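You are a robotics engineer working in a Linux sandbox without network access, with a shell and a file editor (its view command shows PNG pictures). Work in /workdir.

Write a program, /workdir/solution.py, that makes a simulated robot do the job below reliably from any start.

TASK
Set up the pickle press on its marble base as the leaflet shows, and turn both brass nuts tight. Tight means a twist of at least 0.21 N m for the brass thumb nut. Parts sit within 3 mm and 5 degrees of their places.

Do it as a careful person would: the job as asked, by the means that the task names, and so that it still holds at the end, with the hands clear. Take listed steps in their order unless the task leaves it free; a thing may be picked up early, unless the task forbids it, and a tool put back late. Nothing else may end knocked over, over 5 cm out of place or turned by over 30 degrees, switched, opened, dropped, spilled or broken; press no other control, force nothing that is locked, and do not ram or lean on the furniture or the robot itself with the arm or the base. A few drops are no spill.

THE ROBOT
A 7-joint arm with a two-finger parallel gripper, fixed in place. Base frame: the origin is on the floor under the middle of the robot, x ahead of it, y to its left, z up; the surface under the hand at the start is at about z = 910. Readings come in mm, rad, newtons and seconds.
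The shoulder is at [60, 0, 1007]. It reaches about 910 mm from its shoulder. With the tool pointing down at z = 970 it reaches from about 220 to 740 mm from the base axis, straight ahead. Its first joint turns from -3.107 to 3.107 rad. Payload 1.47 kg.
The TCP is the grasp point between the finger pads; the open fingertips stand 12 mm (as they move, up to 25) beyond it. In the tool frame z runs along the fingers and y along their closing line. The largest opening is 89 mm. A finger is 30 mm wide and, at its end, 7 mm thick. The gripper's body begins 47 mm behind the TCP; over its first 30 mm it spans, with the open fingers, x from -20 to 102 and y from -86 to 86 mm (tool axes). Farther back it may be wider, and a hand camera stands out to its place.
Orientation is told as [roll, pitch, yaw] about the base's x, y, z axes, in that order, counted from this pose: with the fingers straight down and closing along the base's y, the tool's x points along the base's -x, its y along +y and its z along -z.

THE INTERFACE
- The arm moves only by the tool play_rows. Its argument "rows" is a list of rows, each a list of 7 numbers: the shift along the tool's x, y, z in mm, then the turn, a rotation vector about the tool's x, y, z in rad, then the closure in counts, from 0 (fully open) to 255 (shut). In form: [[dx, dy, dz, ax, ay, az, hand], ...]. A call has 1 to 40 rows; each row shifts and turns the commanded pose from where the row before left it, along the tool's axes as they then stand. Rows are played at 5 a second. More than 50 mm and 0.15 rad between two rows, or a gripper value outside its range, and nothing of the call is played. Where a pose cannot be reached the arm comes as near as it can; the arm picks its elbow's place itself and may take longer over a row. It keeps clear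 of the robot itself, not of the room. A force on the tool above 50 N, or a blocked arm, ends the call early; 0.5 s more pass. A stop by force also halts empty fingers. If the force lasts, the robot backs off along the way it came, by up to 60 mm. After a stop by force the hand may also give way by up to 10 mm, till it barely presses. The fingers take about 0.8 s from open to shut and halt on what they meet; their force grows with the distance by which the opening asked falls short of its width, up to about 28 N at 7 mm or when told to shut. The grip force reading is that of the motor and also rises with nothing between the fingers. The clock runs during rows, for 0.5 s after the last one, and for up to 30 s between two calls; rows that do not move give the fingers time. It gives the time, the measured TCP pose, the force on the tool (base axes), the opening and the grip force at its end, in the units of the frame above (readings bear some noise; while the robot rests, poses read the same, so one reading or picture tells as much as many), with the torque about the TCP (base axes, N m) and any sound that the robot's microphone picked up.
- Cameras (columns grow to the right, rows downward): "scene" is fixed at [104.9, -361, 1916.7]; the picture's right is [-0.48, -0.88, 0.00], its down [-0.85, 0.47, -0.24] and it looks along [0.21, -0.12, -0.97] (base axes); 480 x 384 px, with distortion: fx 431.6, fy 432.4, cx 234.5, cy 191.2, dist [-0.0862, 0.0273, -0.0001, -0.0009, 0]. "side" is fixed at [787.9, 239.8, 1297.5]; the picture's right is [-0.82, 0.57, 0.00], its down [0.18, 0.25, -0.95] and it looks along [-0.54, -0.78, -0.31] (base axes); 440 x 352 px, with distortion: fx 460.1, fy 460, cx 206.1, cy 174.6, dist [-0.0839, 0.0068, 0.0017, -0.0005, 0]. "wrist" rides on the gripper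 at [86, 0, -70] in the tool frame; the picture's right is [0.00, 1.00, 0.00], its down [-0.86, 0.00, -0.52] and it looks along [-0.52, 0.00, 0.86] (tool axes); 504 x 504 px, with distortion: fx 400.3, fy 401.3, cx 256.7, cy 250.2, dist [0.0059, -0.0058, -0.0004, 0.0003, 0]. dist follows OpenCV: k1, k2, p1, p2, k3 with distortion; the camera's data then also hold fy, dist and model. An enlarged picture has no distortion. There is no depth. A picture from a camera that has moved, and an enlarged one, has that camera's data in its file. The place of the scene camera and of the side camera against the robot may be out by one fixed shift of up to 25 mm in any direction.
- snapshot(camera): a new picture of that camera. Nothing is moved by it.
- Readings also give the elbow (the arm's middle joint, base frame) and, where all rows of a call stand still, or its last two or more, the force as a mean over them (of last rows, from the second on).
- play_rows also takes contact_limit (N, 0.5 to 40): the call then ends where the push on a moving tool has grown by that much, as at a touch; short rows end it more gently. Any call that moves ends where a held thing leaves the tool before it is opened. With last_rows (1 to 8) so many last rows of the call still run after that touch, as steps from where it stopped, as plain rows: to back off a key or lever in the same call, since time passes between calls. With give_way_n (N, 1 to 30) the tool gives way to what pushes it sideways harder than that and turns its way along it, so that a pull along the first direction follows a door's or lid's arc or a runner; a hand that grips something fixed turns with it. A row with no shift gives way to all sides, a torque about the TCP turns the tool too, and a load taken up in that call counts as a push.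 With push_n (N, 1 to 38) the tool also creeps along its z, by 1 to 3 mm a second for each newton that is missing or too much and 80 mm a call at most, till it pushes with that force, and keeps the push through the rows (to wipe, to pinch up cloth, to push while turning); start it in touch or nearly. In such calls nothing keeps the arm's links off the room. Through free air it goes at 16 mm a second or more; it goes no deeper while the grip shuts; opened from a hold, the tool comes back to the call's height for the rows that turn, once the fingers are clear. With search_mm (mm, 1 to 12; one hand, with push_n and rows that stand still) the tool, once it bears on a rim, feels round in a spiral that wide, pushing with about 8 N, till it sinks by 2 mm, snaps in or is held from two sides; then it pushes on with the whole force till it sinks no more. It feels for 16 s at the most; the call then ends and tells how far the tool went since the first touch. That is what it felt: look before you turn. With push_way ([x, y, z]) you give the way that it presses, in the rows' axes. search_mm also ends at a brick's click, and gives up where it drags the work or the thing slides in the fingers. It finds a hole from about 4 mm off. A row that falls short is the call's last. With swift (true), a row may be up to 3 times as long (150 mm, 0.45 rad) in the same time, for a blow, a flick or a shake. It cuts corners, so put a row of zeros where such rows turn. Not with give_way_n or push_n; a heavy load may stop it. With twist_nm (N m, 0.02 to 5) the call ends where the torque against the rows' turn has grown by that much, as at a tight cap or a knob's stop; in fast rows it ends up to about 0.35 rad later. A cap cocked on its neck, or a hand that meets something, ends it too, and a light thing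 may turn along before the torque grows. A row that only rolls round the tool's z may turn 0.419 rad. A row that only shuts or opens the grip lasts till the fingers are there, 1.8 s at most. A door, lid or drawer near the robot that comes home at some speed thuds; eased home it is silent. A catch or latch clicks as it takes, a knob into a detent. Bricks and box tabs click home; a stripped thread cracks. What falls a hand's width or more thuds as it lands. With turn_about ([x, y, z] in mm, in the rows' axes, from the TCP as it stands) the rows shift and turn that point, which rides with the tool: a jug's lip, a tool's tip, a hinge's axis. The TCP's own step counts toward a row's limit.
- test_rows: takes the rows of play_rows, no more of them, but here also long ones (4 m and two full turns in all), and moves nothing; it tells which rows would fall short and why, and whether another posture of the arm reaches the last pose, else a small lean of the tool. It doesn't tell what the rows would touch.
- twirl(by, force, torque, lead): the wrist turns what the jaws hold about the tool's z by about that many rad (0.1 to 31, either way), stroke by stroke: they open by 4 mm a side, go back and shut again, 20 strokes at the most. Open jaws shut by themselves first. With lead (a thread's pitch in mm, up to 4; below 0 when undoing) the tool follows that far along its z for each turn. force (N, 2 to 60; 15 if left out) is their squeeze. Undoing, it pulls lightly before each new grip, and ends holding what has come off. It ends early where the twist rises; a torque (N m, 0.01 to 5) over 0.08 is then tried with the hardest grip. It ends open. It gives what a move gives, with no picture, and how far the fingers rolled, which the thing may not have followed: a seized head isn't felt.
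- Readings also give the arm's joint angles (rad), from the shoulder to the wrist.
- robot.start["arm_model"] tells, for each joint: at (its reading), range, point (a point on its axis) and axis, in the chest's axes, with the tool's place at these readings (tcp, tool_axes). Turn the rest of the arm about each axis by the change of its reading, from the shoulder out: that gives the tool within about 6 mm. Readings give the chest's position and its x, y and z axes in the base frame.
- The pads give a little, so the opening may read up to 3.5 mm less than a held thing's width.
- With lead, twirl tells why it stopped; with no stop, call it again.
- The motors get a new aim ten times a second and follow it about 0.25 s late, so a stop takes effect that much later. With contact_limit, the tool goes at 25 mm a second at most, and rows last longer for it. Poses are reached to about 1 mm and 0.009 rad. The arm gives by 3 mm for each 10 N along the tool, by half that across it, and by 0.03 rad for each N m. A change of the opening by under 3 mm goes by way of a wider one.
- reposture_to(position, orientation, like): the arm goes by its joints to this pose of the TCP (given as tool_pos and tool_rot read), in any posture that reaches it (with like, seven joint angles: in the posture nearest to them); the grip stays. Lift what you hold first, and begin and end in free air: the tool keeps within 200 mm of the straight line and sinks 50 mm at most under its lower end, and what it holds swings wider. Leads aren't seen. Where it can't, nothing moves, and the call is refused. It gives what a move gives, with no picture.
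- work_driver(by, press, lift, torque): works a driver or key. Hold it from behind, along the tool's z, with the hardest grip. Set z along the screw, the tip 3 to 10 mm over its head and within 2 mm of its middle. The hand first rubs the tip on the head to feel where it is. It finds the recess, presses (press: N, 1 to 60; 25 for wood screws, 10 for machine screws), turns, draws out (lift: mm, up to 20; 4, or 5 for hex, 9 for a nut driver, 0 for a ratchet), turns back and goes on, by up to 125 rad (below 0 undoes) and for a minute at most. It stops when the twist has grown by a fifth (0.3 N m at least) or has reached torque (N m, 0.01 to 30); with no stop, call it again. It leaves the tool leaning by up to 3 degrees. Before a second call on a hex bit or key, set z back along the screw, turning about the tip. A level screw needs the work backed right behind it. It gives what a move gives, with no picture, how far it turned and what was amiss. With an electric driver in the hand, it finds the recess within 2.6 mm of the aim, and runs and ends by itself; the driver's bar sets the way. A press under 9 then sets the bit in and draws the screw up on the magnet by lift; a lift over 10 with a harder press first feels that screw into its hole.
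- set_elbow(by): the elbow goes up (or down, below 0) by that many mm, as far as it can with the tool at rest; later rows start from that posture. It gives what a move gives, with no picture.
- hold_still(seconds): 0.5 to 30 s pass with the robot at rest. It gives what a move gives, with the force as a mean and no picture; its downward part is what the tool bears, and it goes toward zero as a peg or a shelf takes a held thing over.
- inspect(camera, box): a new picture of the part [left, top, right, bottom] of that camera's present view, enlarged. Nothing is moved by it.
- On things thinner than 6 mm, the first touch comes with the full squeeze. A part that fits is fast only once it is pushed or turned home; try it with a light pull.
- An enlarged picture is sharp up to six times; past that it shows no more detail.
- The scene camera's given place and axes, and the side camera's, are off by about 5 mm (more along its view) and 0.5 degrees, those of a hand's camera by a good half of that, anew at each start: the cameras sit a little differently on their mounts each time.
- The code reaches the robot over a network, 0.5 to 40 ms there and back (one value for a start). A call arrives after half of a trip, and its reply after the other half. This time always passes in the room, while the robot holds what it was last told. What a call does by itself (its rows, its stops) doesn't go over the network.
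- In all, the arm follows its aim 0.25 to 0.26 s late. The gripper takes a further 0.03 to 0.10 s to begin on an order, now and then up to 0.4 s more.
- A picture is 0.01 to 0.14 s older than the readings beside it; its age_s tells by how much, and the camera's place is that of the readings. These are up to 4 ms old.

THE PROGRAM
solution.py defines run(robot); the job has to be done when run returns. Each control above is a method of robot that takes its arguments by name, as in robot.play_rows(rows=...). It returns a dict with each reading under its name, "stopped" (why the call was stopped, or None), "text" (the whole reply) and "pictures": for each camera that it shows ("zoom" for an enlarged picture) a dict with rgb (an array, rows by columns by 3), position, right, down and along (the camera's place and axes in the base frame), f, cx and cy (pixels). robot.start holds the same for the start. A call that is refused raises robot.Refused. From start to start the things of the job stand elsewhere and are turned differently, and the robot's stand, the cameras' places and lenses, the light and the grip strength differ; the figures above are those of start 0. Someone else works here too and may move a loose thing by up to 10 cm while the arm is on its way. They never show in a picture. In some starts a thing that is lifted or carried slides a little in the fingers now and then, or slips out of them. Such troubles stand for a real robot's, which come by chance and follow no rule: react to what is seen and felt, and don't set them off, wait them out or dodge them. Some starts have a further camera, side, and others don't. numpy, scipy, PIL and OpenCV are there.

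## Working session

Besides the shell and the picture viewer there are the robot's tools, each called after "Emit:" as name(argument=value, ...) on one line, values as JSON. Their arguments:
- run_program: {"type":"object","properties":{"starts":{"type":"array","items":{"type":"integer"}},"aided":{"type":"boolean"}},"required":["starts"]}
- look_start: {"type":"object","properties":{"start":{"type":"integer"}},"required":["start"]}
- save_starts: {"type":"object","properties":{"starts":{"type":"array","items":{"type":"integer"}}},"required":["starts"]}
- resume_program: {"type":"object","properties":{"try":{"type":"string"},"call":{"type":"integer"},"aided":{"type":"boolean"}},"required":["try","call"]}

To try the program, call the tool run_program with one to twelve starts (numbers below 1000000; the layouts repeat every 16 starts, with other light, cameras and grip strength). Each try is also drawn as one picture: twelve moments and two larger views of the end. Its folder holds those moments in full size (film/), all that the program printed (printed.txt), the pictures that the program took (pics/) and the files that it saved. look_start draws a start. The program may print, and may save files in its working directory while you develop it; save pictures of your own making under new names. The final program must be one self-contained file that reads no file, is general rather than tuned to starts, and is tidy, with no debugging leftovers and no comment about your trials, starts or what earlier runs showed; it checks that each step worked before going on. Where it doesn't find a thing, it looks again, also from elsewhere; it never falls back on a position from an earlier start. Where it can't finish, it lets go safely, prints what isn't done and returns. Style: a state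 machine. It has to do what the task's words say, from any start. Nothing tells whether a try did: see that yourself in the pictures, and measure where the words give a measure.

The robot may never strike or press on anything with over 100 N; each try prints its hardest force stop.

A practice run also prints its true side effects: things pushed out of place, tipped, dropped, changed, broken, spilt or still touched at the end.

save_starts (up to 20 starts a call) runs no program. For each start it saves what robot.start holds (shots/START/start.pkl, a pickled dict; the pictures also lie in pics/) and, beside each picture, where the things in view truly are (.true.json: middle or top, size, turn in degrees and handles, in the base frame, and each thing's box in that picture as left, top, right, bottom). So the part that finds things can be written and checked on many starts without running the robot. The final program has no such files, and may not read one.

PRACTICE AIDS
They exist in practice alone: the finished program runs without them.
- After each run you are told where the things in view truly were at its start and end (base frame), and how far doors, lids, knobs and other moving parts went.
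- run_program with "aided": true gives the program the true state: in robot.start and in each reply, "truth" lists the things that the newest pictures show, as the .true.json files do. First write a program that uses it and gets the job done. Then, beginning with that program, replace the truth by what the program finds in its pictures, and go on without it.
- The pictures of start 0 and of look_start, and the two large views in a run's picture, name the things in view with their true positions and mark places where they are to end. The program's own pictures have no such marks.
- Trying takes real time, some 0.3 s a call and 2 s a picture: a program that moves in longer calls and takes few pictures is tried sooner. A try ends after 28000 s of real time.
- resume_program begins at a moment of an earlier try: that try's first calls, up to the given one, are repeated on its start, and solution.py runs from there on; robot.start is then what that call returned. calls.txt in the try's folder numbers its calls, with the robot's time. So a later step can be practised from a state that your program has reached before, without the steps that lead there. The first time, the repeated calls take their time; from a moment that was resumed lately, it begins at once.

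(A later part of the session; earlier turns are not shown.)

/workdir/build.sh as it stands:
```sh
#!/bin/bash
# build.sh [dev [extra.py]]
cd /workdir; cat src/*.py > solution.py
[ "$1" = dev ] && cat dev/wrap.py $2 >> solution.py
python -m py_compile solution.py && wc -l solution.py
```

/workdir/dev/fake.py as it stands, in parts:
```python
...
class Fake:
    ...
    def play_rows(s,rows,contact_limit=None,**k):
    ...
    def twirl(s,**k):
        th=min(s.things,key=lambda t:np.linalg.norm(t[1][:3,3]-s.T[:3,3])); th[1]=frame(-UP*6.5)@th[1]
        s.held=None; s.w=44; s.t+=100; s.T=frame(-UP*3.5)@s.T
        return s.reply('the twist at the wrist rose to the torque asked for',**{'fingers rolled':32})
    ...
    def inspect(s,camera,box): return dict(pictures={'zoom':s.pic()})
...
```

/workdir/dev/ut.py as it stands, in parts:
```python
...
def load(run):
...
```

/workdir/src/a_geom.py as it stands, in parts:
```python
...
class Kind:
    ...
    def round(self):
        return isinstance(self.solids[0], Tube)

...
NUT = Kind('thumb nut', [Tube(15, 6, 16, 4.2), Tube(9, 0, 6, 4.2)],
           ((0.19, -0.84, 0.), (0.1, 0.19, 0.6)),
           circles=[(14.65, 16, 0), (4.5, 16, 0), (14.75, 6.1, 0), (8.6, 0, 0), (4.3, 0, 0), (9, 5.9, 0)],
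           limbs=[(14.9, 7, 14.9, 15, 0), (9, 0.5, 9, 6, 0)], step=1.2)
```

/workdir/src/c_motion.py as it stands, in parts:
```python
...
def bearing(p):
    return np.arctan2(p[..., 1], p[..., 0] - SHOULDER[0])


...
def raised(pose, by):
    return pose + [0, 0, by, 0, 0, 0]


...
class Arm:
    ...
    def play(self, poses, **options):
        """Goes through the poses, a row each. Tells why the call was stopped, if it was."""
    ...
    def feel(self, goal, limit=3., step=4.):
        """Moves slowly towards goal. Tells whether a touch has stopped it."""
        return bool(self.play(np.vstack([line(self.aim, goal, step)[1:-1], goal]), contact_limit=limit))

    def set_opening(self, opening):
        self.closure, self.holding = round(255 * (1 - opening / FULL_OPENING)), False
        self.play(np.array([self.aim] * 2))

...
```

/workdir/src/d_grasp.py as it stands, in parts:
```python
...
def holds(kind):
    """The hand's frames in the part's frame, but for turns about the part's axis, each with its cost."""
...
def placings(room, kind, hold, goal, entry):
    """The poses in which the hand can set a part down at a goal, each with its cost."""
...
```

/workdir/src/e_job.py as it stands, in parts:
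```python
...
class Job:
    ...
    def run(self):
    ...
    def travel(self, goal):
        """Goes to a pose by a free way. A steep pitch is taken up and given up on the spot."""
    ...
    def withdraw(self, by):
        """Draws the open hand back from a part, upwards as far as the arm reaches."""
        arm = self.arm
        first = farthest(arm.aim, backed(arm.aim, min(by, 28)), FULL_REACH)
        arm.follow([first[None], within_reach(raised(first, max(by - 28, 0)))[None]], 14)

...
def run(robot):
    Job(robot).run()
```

```bash
cd /workdir && cat > dev/torque.py <<'E'

# ======== development scenario: measures the nuts' twist after the job ========
def _main(job):
    job.run()
    rec, arm = job.robot, job.arm
    for part in job.parts[5:]:
        if not part.done: continue
        job.part = part
        hold = next(holds(NUT))[0]
        room = job.room(part)
        ends = placings(room, NUT, hold, part.T, 30)
        pose = min(ends, key=lambda e: e[1] + 60 * abs(e[0][5] - bearing(e[0]) - np.pi))[0]
        arm.set_opening(44); job.travel(raised(pose, 40)); arm.feel(pose)
        arm.closure = 255; arm.play(np.array([arm.aim] * 4))
        t0 = arm.reading['wrist_torque'][2]; out = []
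        for i in range(9):
            arm.play(np.array([arm.aim + [0, 0, 0, 0, 0, -0.012]] * 3)); 
            out.append(round(arm.reading['wrist_torque'][2] - t0, 3))
            if abs(out[-1]) > 0.3: break
        print('twist by 0.012 rad steps', out)
        arm.set_opening(44); job.withdraw(60)
E
./build.sh dev dev/torque.py
```

```text
1794 solution.py
```

Emit:
run_program(starts=[54,49], aided=true)

```text
start 54: the program ran to its end; ended at 629 s after 223 calls; force stops 0; side effects: none; picture: runs/028_start54/film.png
truly, at the start (base frame, mm): press base middle [474.0, 357.0, 985.0], turned 54.0 degrees; drip dish middle [348.0, 605.0, 934.0], turned -40.0 degrees; cucumber basket middle [248.0, 509.0, 955.0], turned -39.0 degrees; wooden pressing plate middle [651.0, 296.0, 940.0], turned -43.0 degrees; green pressing block middle [597.0, 230.0, 942.0], turned -43.0 degrees; cross bar middle [698.0, 141.0, 919.0], turned 46.0 degrees; brass thumb nut middle [641.0, 196.0, 930.0], turned -46.0 degrees; brass thumb nut middle [606.0, 149.0, 930.0], turned 130.0 degrees; dish board middle [336.0, 547.0, 916.0], turned -40.0 degrees
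truly, at the end (base frame, mm): press base middle [473.0, 357.0, 985.0], turned 54.0 degrees; drip dish middle [474.0, 357.0, 946.0], turned -60.0 degrees; cucumber basket middle [474.0, 357.0, 972.0], turned -46.0 degrees; wooden pressing plate middle [474.0, 357.0, 1001.0], turned -49.0 degrees; green pressing block middle [474.0, 357.0, 1014.0], turned -51.0 degrees; cross bar middle [474.0, 357.0, 1044.0], turned 54.0 degrees; brass thumb nut middle [524.0, 426.0, 1061.0], turned -133.0 degrees; brass thumb nut middle [422.0, 288.0, 1061.0], turned 30.0 degrees; bar board middle [631.0, 224.0, 920.0], turned -43.0 degrees; pickle press leaflet middle [615.0, 544.0, 1055.0], turned -45.0 degrees; dish board middle [336.0, 547.0, 916.0], turned -40.0 degrees; blender plug middle [562.0, -53.0, 1060.0], turned -135.0 degrees; bowl cupboard drawer middle [484.0, 237.0, 786.0], slid to 0.0 (shut 0.0, open 475.0); blender cord middle [765.0, 153.0, 925.0]
truly, parts that move: bowl cupboard drawer slides from 0 (shut) to 475 (open) mm: 0 at the start, 0 to 0 on the way, 0 at the end; cancel button slides from 0 (shut) to 2 (open) mm: -0 at the start, -0 to -0 on the way, -0 at the end; browning dial turns from 0 (shut) to 250 (open) degrees: 0 at the start, 0 to 0 on the way, 0 at the end
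The press is set up and both nuts are tight.
Traceback (most recent call last):
  File "solution.py", line 1770, in run
    try: (g.get('_main') or (lambda j:j.run()))(job)
         ~~~~~~~~~~~~~~~~~~~~~~~~~~~~~~~~~~~~~~^^^^^
  File "solution.py", line 1785, in _main
    pose = min(ends, key=lambda e: e[1] + 60 * abs(e[0][5] - bearing(e[0]) - np.pi))[0]
           ~~~^^^^^^^^^^^^^^^^^^^^^^^^^^^^^^^^^^^^^^^^^^^^^^^^^^^^^^^^^^^^^^^^^^^^^^
ValueError: min() iterable argument is empty

start 49: the program ran to its end; ended at 683 s after 253 calls; force stops 0; side effects: none; picture: runs/028_start49/film.png
truly, at the start (base frame, mm): press base middle [389.0, -502.0, 985.0], turned -135.0 degrees; drip dish middle [594.0, -370.0, 934.0], turned -135.0 degrees; cucumber basket middle [469.0, -289.0, 955.0], turned -162.0 degrees; wooden pressing plate middle [287.0, -677.0, 940.0], turned -134.0 degrees; green pressing block middle [190.0, -645.0, 942.0], turned -142.0 degrees; cross bar middle [172.0, -702.0, 939.0], turned -44.0 degrees; brass thumb nut middle [209.0, -584.0, 930.0], turned -62.0 degrees; brass thumb nut middle [156.0, -600.0, 930.0], turned -134.0 degrees; dish board middle [537.0, -353.0, 916.0], turned -135.0 degrees
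truly, at the end (base frame, mm): press base middle [389.0, -502.0, 985.0], turned -135.0 degrees; drip dish middle [390.0, -502.0, 946.0], turned -135.0 degrees; cucumber basket middle [390.0, -502.0, 972.0], turned -163.0 degrees; wooden pressing plate middle [390.0, -501.0, 1001.0], turned -134.0 degrees; green pressing block middle [390.0, -502.0, 1014.0], turned -141.0 degrees; cross bar middle [388.0, -502.0, 1044.0], turned 45.0 degrees; brass thumb nut middle [450.0, -441.0, 1061.0], turned -152.0 degrees; brass thumb nut middle [328.0, -562.0, 1061.0], turned 135.0 degrees; pickle press leaflet middle [544.0, -615.0, 1055.0], turned -135.0 degrees; dish board middle [537.0, -353.0, 916.0], turned -135.0 degrees; cancel button middle [737.0, -546.0, 987.0], slid to -0.0 (shut 0.0, open 2.0); browning dial middle [733.0, -543.0, 948.0], turned to 0.0 degrees (shut 0.0, open 250.0); nearly spent towel roll middle [613.0, -714.0, 932.0], turned -127.0 degrees; bar board middle [215.0, -657.0, 920.0], turned -134.0 degrees; toaster lever middle [789.0, -592.0, 1020.0], slid to -0.0 (shut 0.0, open 48.0); bowl cupboard drawer middle [237.0, -484.0, 786.0], slid to 0.0 (shut 0.0, open 475.0)
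truly, parts that move: cancel button slides from 0 (shut) to 2 (open) mm: -0 at the start, -0 to -0 on the way, -0 at the end; browning dial turns from 0 (shut) to 250 (open) degrees: 0 at the start, 0 to 0 on the way, 0 at the end; bowl cupboard drawer slides from 0 (shut) to 475 (open) mm: 0 at the start, 0 to 0 on the way, 0 at the end; toaster lever slides from 0 (shut) to 48 (open) mm: -0 at the start, -0 to -0 on the way, -0 at the end; blender speed dial turns from 0 (shut) to 120 (open) degrees: 0 at the start, 0 to 0 on the way, 0 at the end; blender drive turns from 0 (shut) to 180 (open) degrees: -0 at the start, -0 to -0 on the way, -0 at the end
The press is set up and both nuts are tight.
twist by 0.012 rad steps [0.17, 0.05, 0.18, 0.14, 0.19, 0.12, 0.29, 0.27, 0.26]
Traceback (most recent call last):
  File "solution.py", line 1770, in run
    try: (g.get('_main') or (lambda j:j.run()))(job)
         ~~~~~~~~~~~~~~~~~~~~~~~~~~~~~~~~~~~~~~^^^^^
  File "solution.py", line 1785, in _main
    pose = min(ends, key=lambda e: e[1] + 60 * abs(e[0][5] - bearing(e[0]) - np.pi))[0]
           ~~~^^^^^^^^^^^^^^^^^^^^^^^^^^^^^^^^^^^^^^^^^^^^^^^^^^^^^^^^^^^^^^^^^^^^^^
ValueError: min() iterable argument is empty
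```

```bash
cd /workdir && python - <<'E'
import pickle
D=pickle.load(open('runs/028_start49/log.pkl','rb')); L=D['log']
for i,(n,k,r) in enumerate(L):
    if n=='twirl': print(i,k,'\n',r['text'][:900],'\n')
for i in range(len(L)-16,len(L)):
    n,k,r=L[i]; print(i,n,r.get('tool_pos'),r.get('tool_rot'),r.get('wrist_torque'),r.get('mean force'),r.get('width'),r.get('gripper_force'))
print(L[-4][2]['text'])
E
```

```text
200 {'by': 31, 'force': 15, 'torque': 0.32, 'lead': 1.25} 
 time_s: 385.0
tool_pos: [450.0, -441.0, 1081.5]
tool_rot: [0.002, -0.002, -0.796]
wrist_force: [0.5, 0.3, 0.5]
mean force: [-0.17, -0.26, -0.1]
wrist_torque: [0.02, 0.02, -0.02]
width: 44.4
gripper_force: 0.0
joint angles: [-0.335, 0.534, -0.806, 1.133, 0.379, 1.614, 2.889]
elbow: [217.6, -97.5, 1243.2]
chest position: [-0.0, 0.0, 1007.0]
chest axes: [[1.0, 0.0, 0.0], [0.0, 1.0, 0.0], [0.0, 0.0, 1.0]]
fingers rolled: 17.279
strokes: 7 

201 {'by': 31, 'force': 15, 'torque': 0.32, 'lead': 1.25} 
 time_s: 444.6
tool_pos: [450.1, -440.7, 1078.9]
tool_rot: [0.0, 0.011, -0.628]
wrist_force: [0.3, 0.8, 0.1]
mean force: [0.26, 0.03, 0.11]
wrist_torque: [-0.01, 0.05, 0.03]
width: 44.4
gripper_force: 0.1
joint angles: [-0.384, 0.527, -0.728, 1.121, 0.337, 1.618, 2.744]
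elbow: [214.9, -101.4, 1243.0]
chest position: [-0.0, 0.0, 1007.0]
chest axes: [[1.0, 0.0, 0.0], [0.0, 1.0, 0.0], [0.0, 0.0, 1.0]]
fingers rolled: 15.533
strokes: 6 

202 {'by': 31, 'force': 15, 'torque': 0.32, 'lead': 1.25} 
 time_s: 464.5
tool_pos: [450.2, -440.9, 1078.9]
tool_rot: [0.002, -0.005, 2.339]
wrist_force: [0.0, 0.0, -0.6]
mean force: [-0.03, -0.04, 0.08]
wrist_torque: [0.02, -0.03, 0.01]
width: 44.4
gripper_force: 0.1
joint angles: [-0.656, 0.447, -0.283, 1.14, 0.119, 1.574, -0.108]
elbow: [186.0, -117.2, 1246.8]
chest position: [-0.0, 0.0, 1007.0]
chest axes: [[1.0, 0.0, 0.0], [0.0, 1.0, 0.0], [0.0, 0.0, 1.0]]
fingers rolled: 0.035
strokes: 2
stopped: the twist at the wrist rose to the torque asked for 

230 {'by': 31, 'force': 15, 'torque': 0.32, 'lead': 1.25} 
 time_s: 561.9
tool_pos: [328.1, -562.2, 1081.4]
tool_rot: [0.005, -0.002, -0.96]
wrist_force: [0.2, 0.4, 0.4]
mean force: [-0.02, 0.04, 0.01]
wrist_torque: [0.03, -0.02, 0.0]
width: 44.8
gripper_force: 0.0
joint angles: [-0.817, 0.7, -0.672, 0.817, 0.424, 1.728, 2.806]
elbow: [187.1, -182.7, 1204.1]
chest position: [-0.0, 0.0, 1007.0]
chest axes: [[1.0, 0.0, 0.0], [0.0, 1.0, 0.0], [0.0, 0.0, 1.0]]
fingers rolled: 19.024
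strokes: 7 

231 {'by': 31, 'force': 15, 'torque': 0.32, 'lead': 1.25} 
 time_s: 640.9
tool_pos: [327.8, -562.7, 1078.5]
tool_rot: [-0.011, 0.002, 0.54]
wrist_force: [0.7, -0.2, 0.1]
mean force: [-0.11, -0.18, -0.18]
wrist_torque: [0.02, -0.01, -0.05]
width: 45.4
gripper_force: 0.0
joint angles: [-0.892, 0.641, -0.463, 0.871, 0.272, 1.669, 1.358]
elbow: [175.8, -181.4, 1214.6]
chest position: [-0.0, 0.0, 1007.0]
chest axes: [[1.0, 0.0, 0.0], [0.0, 1.0, 0.0], [0.0, 0.0, 1.0]]
fingers rolled: 14.923
strokes: 8 

232 {'by': 31, 'force': 15, 'torque': 0.32, 'lead': 1.25} 
 time_s: 652.4
tool_pos: [328.1, -562.4, 1078.4]
tool_rot: [-0.007, 0.002, 0.473]
wrist_force: [0.7, -0.3, 0.4]
mean force: [0.18, -0.17, 0.04]
wrist_torque: [0.01, 0.0, -0.01]
width: 44.5
gripper_force: 0.1
joint angles: [-0.89, 0.648, -0.471, 0.86, 0.279, 1.677, 1.424]
elbow: [176.0, -181.7, 1210.1]
chest position: [-0.0, 0.0, 1007.0]
chest axes: [[1.0, 0.0, 0.0], [0.0, 1.0, 0.0], [0.0, 0.0, 1.0]]
fingers rolled: 0.017
strokes: 2
stopped: the twist at the wrist rose to the torque asked for 

238 play_rows [297.8, -498.5, 1180.2] [-0.002, 0.0, 0.475] [0.02, 0.01, 0.01] [0.07, -0.18, 0.1] 44.5 0.0
239 play_rows [450.7, -441.8, 1117.4] [0.003, -0.002, 2.354] [0.02, 0.0, 0.0] None 44.5 0.0
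240 reposture_to [450.6, -441.6, 1118.9] [0.003, -0.002, 2.352] [-0.03, 0.0, 0.0] None 44.5 0.2
241 play_rows [451.4, -440.5, 1078.7] [0.003, -0.004, 2.352] [-0.01, 0.0, -0.02] None 44.1 0.0
242 play_rows [450.4, -441.3, 1078.9] [0.005, -0.002, 2.351] [-0.19, 0.18, 0.01] [-1.24, -1.27, -0.02] 28.7 24.9
243 play_rows [450.4, -441.4, 1078.9] [0.002, -0.004, 2.346] [-0.06, 0.21, 0.18] [-4.26, 0.63, 0.58] 28.7 25.2
244 play_rows [450.5, -441.4, 1078.9] [0.002, -0.005, 2.342] [0.14, -0.13, 0.06] [-3.14, 0.69, -0.23] 28.7 24.9
245 play_rows [450.5, -441.4, 1078.9] [0.004, 0.002, 2.325] [0.06, -0.17, 0.19] [-1.29, -1.13, 2.3] 28.7 24.6
246 play_rows [450.4, -441.4, 1078.8] [0.002, 0.0, 2.314] [-0.12, 0.2, 0.15] [-0.41, -1.12, 1.16] 29.4 24.6
247 play_rows [450.4, -441.4, 1078.8] [0.002, 0.0, 2.302] [0.13, -0.13, 0.2] [-0.65, -0.5, 0.0] 29.4 24.9
248 play_rows [450.4, -441.4, 1078.8] [0.0, 0.0, 2.29] [0.03, -0.02, 0.13] [-0.58, -0.21, -0.07] 29.4 24.7
249 play_rows [450.4, -441.5, 1078.9] [0.0, -0.002, 2.279] [-0.07, 0.15, 0.3] [-0.83, 0.43, -2.89] 29.4 24.6
250 play_rows [450.4, -441.5, 1078.9] [0.0, -0.001, 2.271] [0.04, -0.16, 0.28] [-0.89, 0.29, -1.69] 29.4 25.4
251 play_rows [450.4, -441.6, 1079.0] [-0.002, -0.001, 2.258] [0.06, -0.17, 0.27] [0.75, 0.35, -2.83] 29.4 25.2
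252 play_rows [449.9, -441.2, 1079.7] [-0.002, -0.002, 2.25] [-0.02, 0.02, 0.01] [0.17, 0.15, -0.54] 44.6 0.1
253 play_rows [443.6, -433.6, 1140.4] [-0.002, -0.002, 2.25] [-0.01, 0.0, 0.03] None 44.6 0.1
time_s: 677.5
tool_pos: [450.4, -441.5, 1078.9]
tool_rot: [0.0, -0.001, 2.271]
wrist_force: [-2.6, 0.2, -0.8]
mean force: [-0.89, 0.29, -1.69]
wrist_torque: [0.04, -0.16, 0.28]
width: 29.4
gripper_force: 25.4
joint angles: [-0.714, 0.438, -0.195, 1.145, 0.082, 1.566, -0.021]
elbow: [184.0, -120.4, 1250.5]
joints allow a turn about the tool's z of: [3.142, -3.142]
chest position: [-0.0, 0.0, 1007.0]
chest axes: [[1.0, 0.0, 0.0], [0.0, 1.0, 0.0], [0.0, 0.0, 1.0]]
```

```bash
cd /workdir && cat dev/mk.py; python - <<'E'
import pickle
D=pickle.load(open('runs/028_start49/log.pkl','rb')); L=D['log']
for i in range(195,239):
    n,k,r=L[i]
    if r.get('pictures'): print(i,n,[t for t in r['truth'] if 'nut' in t['name']])
E
```

```text
# mk.py RUN CALL "settings" scenario.py : builds a dev solution that goes on from that call
exec(open('/workdir/dev/ut.py').read())
import zlib,base64,subprocess
run,call=sys.argv[1],int(sys.argv[2]); D=load(run); job=job_at(D,call)
w=dict(D['log'][0][2]['pictures']['wrist']); w={k:(np.asarray(v).tolist() if k!='rgb' else v.shape) for k,v in w.items() if k!='truth'}
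S=dict(w=w,mount=D['mount'].tolist(),counter=D['counter'].tolist(),planes=[(n.tolist(),float(o)) for n,o in D['planes']],bare=np.packbits(D['bare']).tobytes(),middle=D['middle'].tolist(),T=[p.T.tolist() for p in [job.base]+job.parts],done=[bool(p.done) for p in job.parts])
print([(p.kind.name,p.done) for p in job.parts])
src=f'''
import zlib as _z, base64 as _b
_S=_pk.loads(_z.decompress(_b.b64decode({base64.b64encode(zlib.compress(pickle.dumps(S)))!r})))
_init=Job.__init__
def _again(job,rec):
    w=dict(_S['w'],rgb=np.zeros(_S['w']['rgb'],np.uint8)); rec.start=dict(rec.start,pictures=dict(wrist=w)); rec.log[0]=('start',{{}},rec.start)
    if 'tool_pos' not in rec.start: rec.start.update({{k:v for k,v in rec.r.hold_still(seconds=0.5).items() if k!='pictures'}})
    _init(job,rec); a=job.arm; a.mount,a.counter=np.array(_S['mount']),np.array(_S['counter']); a.closure=round(255*(1-a.opening/FULL_OPENING))
    job.planes=[(np.array(n),o) for n,o in _S['planes']]; job.middle=np.array(_S['middle'])
    job.bare=np.unpackbits(np.frombuffer(_S['bare'],np.uint8))[:CELLS*CELLS].reshape(CELLS,CELLS).astype(bool)
    for p,T in zip([job.base]+job.parts,_S['T']): p.T=np.array(T)
    for p,d in zip(job.parts,_S['done']): p.done=d
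    job.survey=lambda: job.next_part
    rec.fits+=[(0,'given',p.kind.name,p.T,1,1) for p in [job.base]+job.parts]
Job.__init__=_again
{sys.argv[3]}
'''+(open(sys.argv[4]).read() if len(sys.argv)>4 else '')
open('/tmp/x.py','w').write(src); subprocess.run('./build.sh dev /tmp/x.py',shell=True,cwd='/workdir')
195 inspect [{'name': 'brass thumb nut', 'centre': [450.0, -441.0, 1067.0], 'size': [30.0, 30.0, 16.0], 'yaw': -59.0, 'tilt': 0, 'foot_top_z': [1059.0, 1075.0]}, {'name': 'brass thumb nut', 'centre': [156.0, -600.0, 930.0], 'size': [30.0, 30.0, 16.0], 'yaw': -134.0, 'tilt': 0, 'foot_top_z': [922.0, 938.0]}]
204 inspect [{'name': 'brass thumb nut', 'centre': [450.0, -441.0, 1061.0], 'size': [30.0, 30.0, 16.0], 'yaw': -151.0, 'tilt': 0, 'foot_top_z': [1053.0, 1069.0]}, {'name': 'brass thumb nut', 'centre': [156.0, -600.0, 930.0], 'size': [30.0, 30.0, 16.0], 'yaw': -134.0, 'tilt': 0, 'foot_top_z': [922.0, 938.0]}]
205 snapshot [{'name': 'brass thumb nut', 'centre': [450.0, -441.0, 1061.0], 'size': [30.0, 30.0, 16.0], 'yaw': -151.0, 'tilt': 0, 'foot_top_z': [1053.0, 1069.0]}, {'name': 'brass thumb nut', 'centre': [156.0, -600.0, 930.0], 'size': [30.0, 30.0, 16.0], 'yaw': -134.0, 'tilt': 0, 'foot_top_z': [922.0, 938.0]}]
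209 inspect [{'name': 'brass thumb nut', 'centre': [450.0, -441.0, 1061.0], 'size': [30.0, 30.0, 16.0], 'yaw': -151.0, 'tilt': 0, 'foot_top_z': [1053.0, 1069.0]}, {'name': 'brass thumb nut', 'centre': [156.0, -600.0, 930.0], 'size': [30.0, 30.0, 16.0], 'yaw': -134.0, 'tilt': 0, 'foot_top_z': [922.0, 938.0]}]
213 inspect [{'name': 'brass thumb nut', 'centre': [450.0, -441.0, 1061.0], 'size': [30.0, 30.0, 16.0], 'yaw': -151.0, 'tilt': 0, 'foot_top_z': [1053.0, 1069.0]}, {'name': 'brass thumb nut', 'centre': [156.0, -600.0, 930.0], 'size': [30.0, 30.0, 16.0], 'yaw': -134.0, 'tilt': 0, 'foot_top_z': [922.0, 938.0]}]
219 inspect [{'name': 'brass thumb nut', 'centre': [450.0, -441.0, 1061.0], 'size': [30.0, 30.0, 16.0], 'yaw': -151.0, 'tilt': 0, 'foot_top_z': [1053.0, 1069.0]}, {'name': 'brass thumb nut', 'centre': [318.0, -543.0, 1087.0], 'size': [30.0, 30.0, 16.0], 'yaw': -134.0, 'tilt': 1, 'foot_top_z': [1079.0, 1095.0]}]
220 snapshot [{'name': 'brass thumb nut', 'centre': [450.0, -441.0, 1061.0], 'size': [30.0, 30.0, 16.0], 'yaw': -151.0, 'tilt': 0, 'foot_top_z': [1053.0, 1069.0]}, {'name': 'brass thumb nut', 'centre': [318.0, -543.0, 1087.0], 'size': [30.0, 30.0, 16.0], 'yaw': -134.0, 'tilt': 1, 'foot_top_z': [1079.0, 1095.0]}]
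225 inspect [{'name': 'brass thumb nut', 'centre': [450.0, -441.0, 1061.0], 'size': [30.0, 30.0, 16.0], 'yaw': -151.0, 'tilt': 0, 'foot_top_z': [1053.0, 1069.0]}, {'name': 'brass thumb nut', 'centre': [328.0, -563.0, 1067.0], 'size': [30.0, 30.0, 16.0], 'yaw': -133.0, 'tilt': 0, 'foot_top_z': [1059.0, 1075.0]}]
234 inspect [{'name': 'brass thumb nut', 'centre': [450.0, -441.0, 1061.0], 'size': [30.0, 30.0, 16.0], 'yaw': -151.0, 'tilt': 0, 'foot_top_z': [1053.0, 1069.0]}, {'name': 'brass thumb nut', 'centre': [328.0, -562.0, 1061.0], 'size': [30.0, 30.0, 16.0], 'yaw': 135.0, 'tilt': 0, 'foot_top_z': [1053.0, 1069.0]}]
235 snapshot [{'name': 'brass thumb nut', 'centre': [450.0, -441.0, 1061.0], 'size': [30.0, 30.0, 16.0], 'yaw': -151.0, 'tilt': 0, 'foot_top_z': [1053.0, 1069.0]}, {'name': 'brass thumb nut', 'centre': [328.0, -562.0, 1061.0], 'size': [30.0, 30.0, 16.0], 'yaw': 135.0, 'tilt': 0, 'foot_top_z': [1053.0, 1069.0]}]
```

```bash
cd /workdir && cat > solution.py <<'E'
import numpy as np
def run(robot):
    for i in range(16):
        r=robot.play_rows(rows=[[0,0,0,0,0,0.02 if i else 0,255]]+[[0,0,0,0,0,0,255]]*2)
        ts=[robot.play_rows(rows=[[0,0,0,0,0,0,255]])['wrist_torque'][2] for _ in range(4)]
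        p=robot.inspect(camera='wrist',box=[150,200,350,400])
        print(i,'hand',round(np.degrees(r['tool_rot'][2]),1),'torque',round(np.mean(ts),3),'w',r['width'],'nut',[t['yaw'] for t in p['truth'] if 'nut' in t['name']][:1],[l for l in r['text'].split('\n') if 'sound' in l])
        if np.mean(ts)>0.5: break
E
```

```text
(no output)
```

Emit:
resume_program(try="028_start49", call=242, aided=true)

```text
start 49: the program ran to its end; ended at 745 s after 96 calls; force stops 0; side effects: pp nut1 is still touched; picture: runs/029_start49/film.png
truly, at the start (base frame, mm): press base middle [389.0, -502.0, 985.0], turned -135.0 degrees; drip dish middle [594.0, -370.0, 934.0], turned -135.0 degrees; cucumber basket middle [469.0, -289.0, 955.0], turned -162.0 degrees; wooden pressing plate middle [287.0, -677.0, 940.0], turned -134.0 degrees; green pressing block middle [190.0, -645.0, 942.0], turned -142.0 degrees; cross bar middle [172.0, -702.0, 939.0], turned -44.0 degrees; brass thumb nut middle [209.0, -584.0, 930.0], turned -62.0 degrees; brass thumb nut middle [156.0, -600.0, 930.0], turned -134.0 degrees; dish board middle [537.0, -353.0, 916.0], turned -135.0 degrees
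truly, at the end (base frame, mm): press base middle [389.0, -502.0, 985.0], turned -135.0 degrees; drip dish middle [390.0, -502.0, 946.0], turned -135.0 degrees; cucumber basket middle [390.0, -502.0, 972.0], turned -163.0 degrees; wooden pressing plate middle [390.0, -502.0, 1001.0], turned -134.0 degrees; green pressing block middle [390.0, -502.0, 1014.0], turned -142.0 degrees; cross bar middle [388.0, -502.0, 1044.0], turned 45.0 degrees; brass thumb nut middle [450.0, -441.0, 1061.0], turned -156.0 degrees; brass thumb nut middle [328.0, -562.0, 1061.0], turned 133.0 degrees; pickle press leaflet middle [544.0, -615.0, 1055.0], turned -135.0 degrees; dish board middle [537.0, -353.0, 916.0], turned -135.0 degrees; cancel button middle [737.0, -546.0, 987.0], slid to -0.0 (shut 0.0, open 2.0); browning dial middle [733.0, -543.0, 948.0], turned to 0.0 degrees (shut 0.0, open 250.0); nearly spent towel roll middle [613.0, -714.0, 932.0], turned -127.0 degrees; bar board middle [215.0, -657.0, 920.0], turned -134.0 degrees; bowl cupboard drawer middle [237.0, -484.0, 786.0], slid to 0.0 (shut 0.0, open 475.0); toaster lever middle [789.0, -592.0, 1020.0], slid to -0.0 (shut 0.0, open 48.0)
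truly, parts that move: cancel button slides from 0 (shut) to 2 (open) mm: -0 at the start, -0 to -0 on the way, -0 at the end; browning dial turns from 0 (shut) to 250 (open) degrees: 0 at the start, 0 to 0 on the way, 0 at the end; bowl cupboard drawer slides from 0 (shut) to 475 (open) mm: 0 at the start, 0 to 0 on the way, 0 at the end; toaster lever slides from 0 (shut) to 48 (open) mm: -0 at the start, -0 to -0 on the way, -0 at the end; blender speed dial turns from 0 (shut) to 120 (open) degrees: 0 at the start, 0 to 0 on the way, 0 at the end; blender drive turns from 0 (shut) to 180 (open) degrees: -0 at the start, -0 to -0 on the way, -0 at the end
0 hand 134.6 torque -0.08 w 29.3 nut [-153.0] []
1 hand 134.1 torque -0.008 w 29.3 nut [-153.0] []
2 hand 132.9 torque 0.048 w 28.9 nut [-153.0] []
3 hand 132.0 torque 0.108 w 28.9 nut [-153.0] []
4 hand 130.7 torque 0.145 w 28.9 nut [-153.0] []
5 hand 129.9 torque 0.125 w 29.3 nut [-154.0] []
6 hand 128.7 torque 0.19 w 29.3 nut [-154.0] []
7 hand 127.4 torque 0.155 w 29.3 nut [-154.0] []
8 hand 126.5 torque 0.13 w 29.3 nut [-155.0] []
9 hand 125.2 torque 0.145 w 29.3 nut [-155.0] []
10 hand 123.9 torque 0.152 w 29.8 nut [-155.0] []
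11 hand 122.7 torque 0.143 w 29.8 nut [-156.0] []
12 hand 121.4 torque 0.148 w 29.8 nut [-156.0] []
13 hand 120.5 torque 0.115 w 29.8 nut [-156.0] []
14 hand 119.2 torque 0.103 w 29.8 nut [-156.0] []
15 hand 117.9 torque 0.085 w 29.8 nut [-156.0] []
```

```bash
cd /workdir && ls runs | head -40 | tr '\n' ' '; grep -il "twirl\|torque" runs/*/calls.txt | head -30 | tr '\n' ' '; echo; for f in runs/00*/calls.txt runs/01[0-6]*/calls.txt; do n=$(grep -c twirl $f); [ $n -gt 0 ] && echo "$f $n: $(grep twirl $f | cut -c1-110 | tail -12 | sed 's/  */ /g' | tr '\n' '|' | cut -c1-700)"; done
```

```text
002_start3 003_start3 004_start3 005_start3 006_start3 007_start3 008_start3 009_start3 010_start3 011_start6 012_start3 013_start3 014_start3 015_start3 016_start0 016_start1 016_start4 016_start5 016_start8 016_start9 017_start0 017_start1 017_start2 017_start3 018_start0 018_start1 018_start2 018_start3 019_start16 019_start18 019_start21 019_start28 020_start17 020_start19 020_start22 020_start27 021_start36 021_start37 021_start38 021_start39 runs/015_start3/calls.txt runs/019_start16/calls.txt runs/019_start18/calls.txt runs/019_start21/calls.txt runs/019_start28/calls.txt runs/020_start17/calls.txt runs/020_start19/calls.txt runs/021_start36/calls.txt runs/021_start38/calls.txt runs/021_start39/calls.txt runs/021_start40/calls.txt runs/021_start41/calls.txt runs/027_start47/calls.txt runs/027_start50/calls.txt runs/028_start49/calls.txt runs/028_start54/calls.txt runs/029_start49/calls.txt 
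runs/015_start3/calls.txt 5: 191 236.4 s twirl|195 303.5 s twirl|230 330.7 s twirl|234 332.9 s twirl|238 335.1 s twirl|
```

```bash
cd /workdir && cut -c1-220 runs/015_start3/printed.txt | tail -50; python - <<'E'
import pickle,glob
for f in sorted(glob.glob('runs/02[0178]*/log.pkl')):
    L=pickle.load(open(f,'rb'))['log']; tw=[i for i,e in enumerate(L) if e[0]=='twirl']
    if not tw: continue
    groups=[[tw[0]]]
    for i in tw[1:]:
        if i-groups[-1][-1]<3: groups[-1].append(i)
        else: groups.append([i])
    out=[]
    for g in groups:
        def nut(rng):
            for i in rng:
                r=L[i][2]
                if isinstance(r,dict) and r.get('pictures') and r.get('truth'):
                    p=L[g[0]][2]['tool_pos']; t=[t for t in r['truth'] if 'nut' in t['name'] and abs(t['centre'][0]-p[0])+abs(t['centre'][1]-p[1])<8]
                    if t: return t[0]
        a,b=nut(range(g[0],0,-1)),nut(range(g[-1],len(L)))
        if a and b: out.append((int((a['yaw']-b['yaw'])%360),a['centre'][2],b['centre'][2],[round(L[i][2].get('fingers rolled',0),1) for i in g]))
    print(f[5:16],out)
E
```

```text
   truth cross bar [369.0, -461.0, 1032.0] 15.0 tilt 26 [984.0, 1081.0]
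repo [-0.4 -0.1 -0.4] [-0.001 -0.002  0.   ] [-0.553, 0.536, -1.051, 1.312, 0.461, 1.543, 1.939] 1.6 None
   truth brass thumb nut [226.0, -549.0, 930.0] -135.0 tilt 0 [922.0, 938.0]
settled [-0.6 -0.6  0.5]
move [ 225.1 -550.7  949.6] err [-0.  -0.6 -0.1] [-0.001 -0.002  0.   ] q [-0.503, 0.578, -1.011, 1.59, 0.511, 1.258, 1.888] F [-0.2, 0.6, -0.5] w 41.9 None []
grip 255 29.6 28.0 [-0.2, -0.3, -0.2] None
   truth brass thumb nut [225.0, -551.0, 945.0] -135.0 tilt 0 [937.0, 953.0]
[ 225.  -550.9  964.6]
repo [ 0.2 -0.3 -0.2] [ 0.001 -0.002 -0.002] [-0.949, 0.716, -0.44, 0.682, 0.291, 1.784, 1.395] 1.8 None
   truth brass thumb nut [329.0, -563.0, 1076.0] -80.0 tilt 0 [1068.0, 1084.0]
[ 328.7 -562.8 1095.8] [ 328.48881682 -562.51118318    0.        ]
move [ 328. -562. 1096.] err [0.1 0.3 0.7] [ 0.     0.    -0.004] q [-0.946, 0.709, -0.442, 0.689, 0.29, 1.784, 1.395] F [-0.5, -0.7, -1.6] w 29.6 None []
   truth brass thumb nut [328.0, -562.0, 1077.0] -80.0 tilt 0 [1069.0, 1085.0]
down [328.2, -562.6, 1087.4] [0.1, -1.0, -1.7] [0.03, 0.0, 0.03] stopped in row 9: the force on the tool changed by as much as was asked; the commanded pose now lies on the row's line, as far along as the tool got 174.2 
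  weigh [-0.07, -0.49, -1.44] [-0.02, 0.02, -0.01] 29.1 27.8 [328.2, -562.6, 1087.5] []
   truth brass thumb nut [328.0, -563.0, 1067.0] -78.0 tilt 0 [1059.0, 1075.0]
tool_pos: [327.6, -562.5, 1085.6]|tool_rot: [0.005, -0.003, -0.881]|wrist_force: [-0.1, 0.0, 0.0]|mean force: [-0.13, 0.0, -0.11]|wrist_torque: [-0.01, -0.01, 0.0]|width: 44.2|gripper_force: 0.0|joint angles: [-0.846, 0.
236.4 ['stopped', 'text', 'time_s', 'tool_pos', 'tool_rot', 'wrist_force', 'mean force', 'wrist_torque', 'width', 'gripper_force', 'joint angles', 'elbow', 'chest position', 'chest axes', 'fingers rolled', 'strokes', 'tr
   truth brass thumb nut [328.0, -563.0, 1064.0] 23.0 tilt 0 [1056.0, 1072.0]
tool_pos: [329.0, -562.1, 1084.0]|tool_rot: [-0.012, -0.014, 0.202]|wrist_force: [-0.4, 0.5, -0.5]|mean force: [-0.11, -0.12, 0.13]|wrist_torque: [0.01, 0.0, -0.01]|width: 44.2|gripper_force: 0.0|joint angles: [-0.885, 0
303.5 ['stopped', 'text', 'time_s', 'tool_pos', 'tool_rot', 'wrist_force', 'mean force', 'wrist_torque', 'width', 'gripper_force', 'joint angles', 'elbow', 'chest position', 'chest axes', 'fingers rolled', 'strokes', 'tr
   truth brass thumb nut [328.0, -563.0, 1061.0] -150.0 tilt 0 [1053.0, 1069.0]
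move [ 329.  -562.1 1104. ] err [-0.7 -1.1 -0.1] [0. 0. 0.] q [-0.946, 0.717, -0.475, 0.663, 0.328, 1.794, 1.703] F [0.6, 0.3, -0.3] w 41.7 None []
   truth cross bar [386.0, -431.0, 997.0] -8.0 tilt 49 [910.0, 1085.0]
repo [ 0.  -0.2  0.1] [ 0.003  0.002 -0.004] [-0.942, 0.52, -0.661, 1.169, 0.307, 1.552, 1.95] 1.1 None
   truth brass thumb nut [175.0, -584.0, 930.0] -1.0 tilt 0 [922.0, 938.0]
settled [0.5 0.2 0.9]
move [ 173.8 -584.1  949.6] err [-1.4  1.1 -1.3] [ 0.001  0.003 -0.002] q [-0.874, 0.518, -0.658, 1.508, 0.323, 1.229, 1.915] F [-0.1, 0.5, -0.4] w 41.7 None []
grip 255 29.3 28.2 [0.0, 0.5, -0.7] None
   truth brass thumb nut [177.0, -585.0, 947.0] -1.0 tilt 0 [939.0, 955.0]
[ 173.5 -584.   964.9]
repo [ 5.9  5.  -4. ] [0.003 0.004 0.015] [-0.616, 0.468, -0.339, 1.079, 0.15, 1.623, 1.688] 1.1 None
   truth brass thumb nut [328.0, -562.0, 1061.0] -150.0 tilt 0 [1053.0, 1069.0]
[ 456.  -435.9 1092. ] [ 450.11118318 -440.88881682    0.        ]
move [ 572.2 -319.8 1096. ] err [1.7 0.8 0.7] [-0.002 -0.004  0.   ] q [-0.396, 0.548, -0.283, 0.934, 0.148, 1.674, 1.993] F [-0.2, -0.4, 0.6] w 0.0 None []
   truth brass thumb nut [328.0, -562.0, 1061.0] -150.0 tilt 0 [1053.0, 1069.0]
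down [572.3, -319.2, 1071.1] [0.1, 0.6, -0.4] [0.0, -0.01, 0.01] None 327.0 []
  weigh [-0.06, 0.35, -0.39] [0.04, -0.03, -0.01] 0.0 18.4 [572.2, -319.3, 1071.1] []
   truth brass thumb nut [328.0, -562.0, 1061.0] -150.0 tilt 0 [1053.0, 1069.0]
tool_pos: [572.2, -319.3, 1071.1]|tool_rot: [-0.004, -0.004, 0.524]|wrist_force: [-0.1, 0.2, 0.6]|mean force: [-0.23, 0.23, 0.11]|wrist_torque: [0.03, -0.04, 0.02]|width: 0.0|gripper_force: 18.4|joint angles: [-0.375, 0.
330.7 ['stopped', 'text', 'time_s', 'tool_pos', 'tool_rot', 'wrist_force', 'mean force', 'wrist_torque', 'width', 'gripper_force', 'joint angles', 'elbow', 'chest position', 'chest axes', 'fingers rolled', 'strokes', 'tr
   truth brass thumb nut [328.0, -562.0, 1061.0] -150.0 tilt 0 [1053.0, 1069.0]
tool_pos: [572.2, -319.3, 1071.1]|tool_rot: [-0.004, -0.004, 0.524]|wrist_force: [0.3, 0.0, 1.1]|mean force: [-0.02, 0.07, -0.17]|wrist_torque: [-0.03, -0.01, -0.02]|width: 0.0|gripper_force: 18.9|joint angles: [-0.375, 
332.9 ['stopped', 'text', 'time_s', 'tool_pos', 'tool_rot', 'wrist_force', 'mean force', 'wrist_torque', 'width', 'gripper_force', 'joint angles', 'elbow', 'chest position', 'chest axes', 'fingers rolled', 'strokes', 'tr
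   truth brass thumb nut [328.0, -562.0, 1061.0] -150.0 tilt 0 [1053.0, 1069.0]
tool_pos: [572.2, -319.3, 1071.1]|tool_rot: [-0.004, -0.004, 0.524]|wrist_force: [0.3, 0.5, 0.3]|mean force: [0.07, 0.14, -0.03]|wrist_torque: [0.03, -0.01, 0.02]|width: 0.0|gripper_force: 18.5|joint angles: [-0.375, 0.5
335.1 ['stopped', 'text', 'time_s', 'tool_pos', 'tool_rot', 'wrist_force', 'mean force', 'wrist_torque', 'width', 'gripper_force', 'joint angles', 'elbow', 'chest position', 'chest axes', 'fingers rolled', 'strokes', 'tr
   truth brass thumb nut [328.0, -562.0, 1061.0] -150.0 tilt 0 [1053.0, 1069.0]
move [ 572.2 -319.3 1091.1] err [ 1.1  0.6 -0.7] [0.002 0.001 0.   ] q [-0.389, 0.536, -0.286, 0.972, 0.147, 1.648, 1.993] F [-0.4, 0.6, 0.2] w 41.6 None []
   truth cross bar [369.0, -468.0, 1035.0] 18.0 tilt 7 [1013.0, 1057.0]
020_start17 [(91, 1067.0, 1061.0, [17.3, 15.5, 0.0]), (98, 1067.0, 1061.0, [17.6, 14.9])]
020_start19 [(91, 1067.0, 1061.0, [16.9, 15.7, 0.2]), (91, 1067.0, 1061.0, [18.7, 14.8])]
021_start36 [(92, 1067.0, 1061.0, [17.3, 15.5, 0.2]), (93, 1067.0, 1061.0, [18.7, 13.9])]
021_start38 [(96, 1067.0, 1061.0, [15.7, 15.7, 1.5]), (96, 1067.0, 1061.0, [18.2, 14.9])]
021_start39 [(94, 1067.0, 1061.0, [18.9, 14.1]), (125, 1067.0, 1061.0, [18.3, 14.7])]
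021_start40 [(93, 1067.0, 1061.0, [19.0, 14.9, 0.0]), (92, 1067.0, 1061.0, [17.6, 15.8, 0.0])]
021_start41 [(93, 1067.0, 1061.0, [19.2, 14.0]), (95, 1067.0, 1061.0, [18.9, 13.9])]
027_start47 [(95, 1067.0, 1061.0, [15.5, 15.7, 1.9]), (92, 1067.0, 1061.0, [16.9, 15.7, 0.5])]
027_start50 [(91, 1067.0, 1061.0, [17.1, 15.7, 0.4]), (94, 1067.0, 1061.0, [18.2, 14.9])]
028_start49 [(92, 1067.0, 1061.0, [17.3, 15.5, 0.0]), (92, 1067.0, 1061.0, [19.0, 14.9, 0.0])]
028_start54 [(96, 1067.0, 1061.0, [15.5, 15.9, 1.5]), (95, 1067.0, 1061.0, [18.2, 14.9])]
```

```bash
cd /workdir && cat > solution.py <<'E'
import numpy as np
def run(robot):
    def tell(tag,r):
        p=robot.inspect(camera='wrist',box=[150,200,350,400])
        print(tag,'t',r['time_s'],'rolled',r.get('fingers rolled'),'strokes',r.get('strokes'),'nut',[(t['yaw'],t['centre'][2]) for t in p['truth'] if 'nut' in t['name']][:1],(r['stopped'] or '')[:80],[l for l in r['text'].split('\n') if 'sound' in l])
    tell('near',robot.twirl(by=13.5,force=15,torque=0.32,lead=1.25))
    for i in range(7):
        r=robot.twirl(by=0.4,force=15,torque=0.07,lead=1.25); tell('step',r)
        if r['stopped']: break
    for q in (0.1,0.14,0.18,0.22,0.27,0.32,0.4,0.5,0.65,0.8,1.0):
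        tell(q,robot.twirl(by=2,force=15,torque=q,lead=1.25))
E
```

```text
(no output)
```

Emit:
resume_program(try="028_start49", call=200, aided=true)

```text
start 49: the program ran to its end; ended at 688 s after 34 calls; force stops 0; side effects: none; picture: runs/030_start49/film.png
truly, at the start (base frame, mm): press base middle [389.0, -502.0, 985.0], turned -135.0 degrees; drip dish middle [594.0, -370.0, 934.0], turned -135.0 degrees; cucumber basket middle [469.0, -289.0, 955.0], turned -162.0 degrees; wooden pressing plate middle [287.0, -677.0, 940.0], turned -134.0 degrees; green pressing block middle [190.0, -645.0, 942.0], turned -142.0 degrees; cross bar middle [172.0, -702.0, 939.0], turned -44.0 degrees; brass thumb nut middle [209.0, -584.0, 930.0], turned -62.0 degrees; brass thumb nut middle [156.0, -600.0, 930.0], turned -134.0 degrees; dish board middle [537.0, -353.0, 916.0], turned -135.0 degrees
truly, at the end (base frame, mm): press base middle [389.0, -501.0, 985.0], turned -135.0 degrees; drip dish middle [390.0, -501.0, 946.0], turned -135.0 degrees; cucumber basket middle [391.0, -501.0, 972.0], turned -163.0 degrees; wooden pressing plate middle [391.0, -501.0, 1001.0], turned -134.0 degrees; green pressing block middle [390.0, -502.0, 1014.0], turned -141.0 degrees; cross bar middle [389.0, -501.0, 1044.0], turned 45.0 degrees; brass thumb nut middle [450.0, -440.0, 1061.0], turned -157.0 degrees; brass thumb nut middle [156.0, -600.0, 930.0], turned -134.0 degrees; pickle press leaflet middle [544.0, -615.0, 1055.0], turned -135.0 degrees; dish board middle [537.0, -353.0, 916.0], turned -135.0 degrees; cancel button middle [737.0, -546.0, 987.0], slid to -0.0 (shut 0.0, open 2.0); browning dial middle [733.0, -543.0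, 948.0], turned to 0.0 degrees (shut 0.0, open 250.0); nearly spent towel roll middle [613.0, -714.0, 932.0], turned -127.0 degrees; bar board middle [215.0, -657.0, 920.0], turned -134.0 degrees; bowl cupboard drawer middle [237.0, -484.0, 786.0], slid to 0.0 (shut 0.0, open 475.0); toaster lever middle [789.0, -592.0, 1020.0], slid to -0.0 (shut 0.0, open 48.0)
truly, parts that move: cancel button slides from 0 (shut) to 2 (open) mm: -0 at the start, -0 to -0 on the way, -0 at the end; browning dial turns from 0 (shut) to 250 (open) degrees: 0 at the start, 0 to 0 on the way, 0 at the end; bowl cupboard drawer slides from 0 (shut) to 475 (open) mm: 0 at the start, 0 to 0 on the way, 0 at the end; toaster lever slides from 0 (shut) to 48 (open) mm: -0 at the start, -0 to -0 on the way, -0 at the end; blender speed dial turns from 0 (shut) to 120 (open) degrees: 0 at the start, 0 to 0 on the way, 0 at the end; blender drive turns from 0 (shut) to 180 (open) degrees: -0 at the start, -0 to -0 on the way, -0 at the end
near t 442.6 rolled 13.509 strokes 6 nut [(-25.0, 1061.0)]  []
step t 448.7 rolled 0.401 strokes 1 nut [(-47.0, 1061.0)]  []
step t 454.2 rolled 0.401 strokes 1 nut [(-70.0, 1061.0)]  []
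step t 459.3 rolled 0.401 strokes 1 nut [(-93.0, 1061.0)]  []
step t 464.8 rolled 0.401 strokes 1 nut [(-116.0, 1061.0)]  []
step t 476.9 rolled 0.157 strokes 2 nut [(-137.0, 1061.0)] the twist at the wrist rose to the torque asked for []
0.1 t 495.6 rolled 0.017 strokes 2 nut [(-141.0, 1061.0)] the twist at the wrist rose to the torque asked for []
0.14 t 507.7 rolled 0.035 strokes 2 nut [(-142.0, 1061.0)] the twist at the wrist rose to the torque asked for []
0.18 t 520.1 rolled 0.017 strokes 2 nut [(-143.0, 1061.0)] the twist at the wrist rose to the torque asked for []
0.22 t 531.7 rolled 0.035 strokes 2 nut [(-148.0, 1061.0)] the twist at the wrist rose to the torque asked for []
0.27 t 543.2 rolled 0.035 strokes 2 nut [(-152.0, 1061.0)] the twist at the wrist rose to the torque asked for []
0.32 t 575.7 rolled 2.007 strokes 4 nut [(-154.0, 1061.0)]  []
0.4 t 600.8 rolled 2.007 strokes 3 nut [(-156.0, 1061.0)]  []
0.5 t 622.9 rolled 2.007 strokes 3 nut [(-156.0, 1061.0)]  []
0.65 t 644.4 rolled 2.007 strokes 3 nut [(-157.0, 1061.0)]  []
0.8 t 666.0 rolled 2.007 strokes 3 nut [(-157.0, 1061.0)]  []
1.0 t 687.5 rolled 2.007 strokes 3 nut [(-157.0, 1061.0)]  []
```

```bash
cd /workdir && cat > solution.py <<'E'
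import numpy as np
def run(robot):
    def yaw():
        p=robot.inspect(camera='wrist',box=[150,200,350,400]); return [t['yaw'] for t in p['truth'] if 'nut' in t['name']][0]
    robot.twirl(by=15.1,force=15,torque=0.32,lead=1.25); print(yaw())
    z=[np.mean([robot.play_rows(rows=[[0,0,0,0,0,0,0+128]])['wrist_torque'][2] for _ in range(8)])]; print('free',z)
    robot.play_rows(rows=[[0,0,0,0,0,0,255]]*5)
    for i in range(26):
        r=robot.play_rows(rows=[[0,0,0,0,0,0.0175,255]]*2)
        ts=[r['wrist_torque']]+[robot.play_rows(rows=[[0,0,0,0,0,0,255]])['wrist_torque'] for _ in range(2)]
        print('hand',round(np.degrees(r['tool_rot'][2]),1),'Tz',[t[2] for t in ts],'xy',round(np.abs(np.array(ts)[:,:2]).mean(),2),'w',r['width'],'nut',yaw())
E
```

```text
(no output)
```

Emit:
resume_program(try="028_start49", call=200, aided=true)

```text
start 49: the program ran to its end; ended at 515 s after 115 calls; force stops 0; side effects: pp nut1 is still touched; picture: runs/031_start49/film.png
truly, at the start (base frame, mm): press base middle [389.0, -502.0, 985.0], turned -135.0 degrees; drip dish middle [594.0, -370.0, 934.0], turned -135.0 degrees; cucumber basket middle [469.0, -289.0, 955.0], turned -162.0 degrees; wooden pressing plate middle [287.0, -677.0, 940.0], turned -134.0 degrees; green pressing block middle [190.0, -645.0, 942.0], turned -142.0 degrees; cross bar middle [172.0, -702.0, 939.0], turned -44.0 degrees; brass thumb nut middle [209.0, -584.0, 930.0], turned -62.0 degrees; brass thumb nut middle [156.0, -600.0, 930.0], turned -134.0 degrees; dish board middle [537.0, -353.0, 916.0], turned -135.0 degrees
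truly, at the end (base frame, mm): press base middle [389.0, -502.0, 985.0], turned -135.0 degrees; drip dish middle [390.0, -502.0, 946.0], turned -135.0 degrees; cucumber basket middle [391.0, -502.0, 972.0], turned -163.0 degrees; wooden pressing plate middle [391.0, -502.0, 1001.0], turned -134.0 degrees; green pressing block middle [390.0, -502.0, 1014.0], turned -142.0 degrees; cross bar middle [389.0, -502.0, 1044.0], turned 45.0 degrees; brass thumb nut middle [450.0, -441.0, 1061.0], turned -155.0 degrees; brass thumb nut middle [156.0, -600.0, 930.0], turned -134.0 degrees; pickle press leaflet middle [544.0, -615.0, 1055.0], turned -135.0 degrees; dish board middle [537.0, -353.0, 916.0], turned -135.0 degrees; cancel button middle [737.0, -546.0, 987.0], slid to -0.0 (shut 0.0, open 2.0); browning dial middle [733.0, -543.0, 948.0], turned to 0.0 degrees (shut 0.0, open 250.0); nearly spent towel roll middle [613.0, -714.0, 932.0], turned -127.0 degrees; bar board middle [215.0, -657.0, 920.0], turned -134.0 degrees; bowl cupboard drawer middle [237.0, -484.0, 786.0], slid to 0.0 (shut 0.0, open 475.0); toaster lever middle [789.0, -592.0, 1020.0], slid to -0.0 (shut 0.0, open 48.0)
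truly, parts that move: cancel button slides from 0 (shut) to 2 (open) mm: -0 at the start, -0 to -0 on the way, -0 at the end; browning dial turns from 0 (shut) to 250 (open) degrees: 0 at the start, 0 to 0 on the way, 0 at the end; bowl cupboard drawer slides from 0 (shut) to 475 (open) mm: 0 at the start, 0 to 0 on the way, 0 at the end; toaster lever slides from 0 (shut) to 48 (open) mm: -0 at the start, -0 to -0 on the way, -0 at the end
-116.0
free [np.float64(0.0075)]
hand -12.6 Tz [0.06, 0.01, -0.03] xy 0.02 w 28.5 nut -118.0
hand -14.4 Tz [0.02, 0.02, -0.03] xy 0.08 w 28.5 nut -120.0
hand -16.5 Tz [0.03, 0.04, 0.04] xy 0.04 w 28.5 nut -122.0
hand -18.3 Tz [0.05, -0.01, 0.02] xy 0.03 w 28.5 nut -124.0
hand -20.3 Tz [0.02, -0.01, 0.02] xy 0.02 w 28.5 nut -126.0
hand -22.5 Tz [0.08, 0.02, 0.01] xy 0.04 w 28.5 nut -128.0
hand -24.3 Tz [0.05, 0.02, 0.01] xy 0.08 w 28.5 nut -130.0
hand -26.5 Tz [0.06, 0.04, 0.04] xy 0.15 w 28.5 nut -132.0
hand -28.3 Tz [0.09, 0.02, 0.01] xy 0.05 w 28.5 nut -134.0
hand -30.4 Tz [0.06, 0.05, 0.01] xy 0.1 w 28.5 nut -136.0
hand -32.4 Tz [0.08, 0.07, 0.08] xy 0.1 w 28.5 nut -138.0
hand -34.3 Tz [0.12, 0.07, 0.08] xy 0.09 w 28.5 nut -140.0
hand -36.3 Tz [0.1, 0.03, 0.08] xy 0.09 w 28.5 nut -142.0
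hand -38.2 Tz [0.19, 0.11, 0.08] xy 0.1 w 28.5 nut -143.0
hand -40.2 Tz [0.1, 0.11, 0.03] xy 0.16 w 28.5 nut -145.0
hand -42.0 Tz [0.2, 0.12, 0.17] xy 0.13 w 28.5 nut -147.0
hand -44.1 Tz [0.29, 0.16, 0.08] xy 0.1 w 28.5 nut -149.0
hand -45.9 Tz [0.32, 0.27, 0.14] xy 0.1 w 28.5 nut -150.0
hand -47.9 Tz [0.29, 0.22, 0.14] xy 0.12 w 29.4 nut -151.0
hand -50.0 Tz [0.33, 0.19, 0.17] xy 0.11 w 29.4 nut -153.0
hand -52.0 Tz [0.32, 0.27, 0.18] xy 0.16 w 29.4 nut -154.0
hand -54.0 Tz [0.3, 0.22, 0.2] xy 0.09 w 29.4 nut -155.0
hand -56.2 Tz [0.25, 0.18, 0.16] xy 0.06 w 29.6 nut -155.0
hand -57.9 Tz [0.24, 0.18, 0.15] xy 0.08 w 29.6 nut -155.0
hand -60.3 Tz [0.15, 0.18, 0.14] xy 0.09 w 29.6 nut -155.0
hand -62.3 Tz [0.21, 0.17, 0.08] xy 0.07 w 30.0 nut -155.0
```

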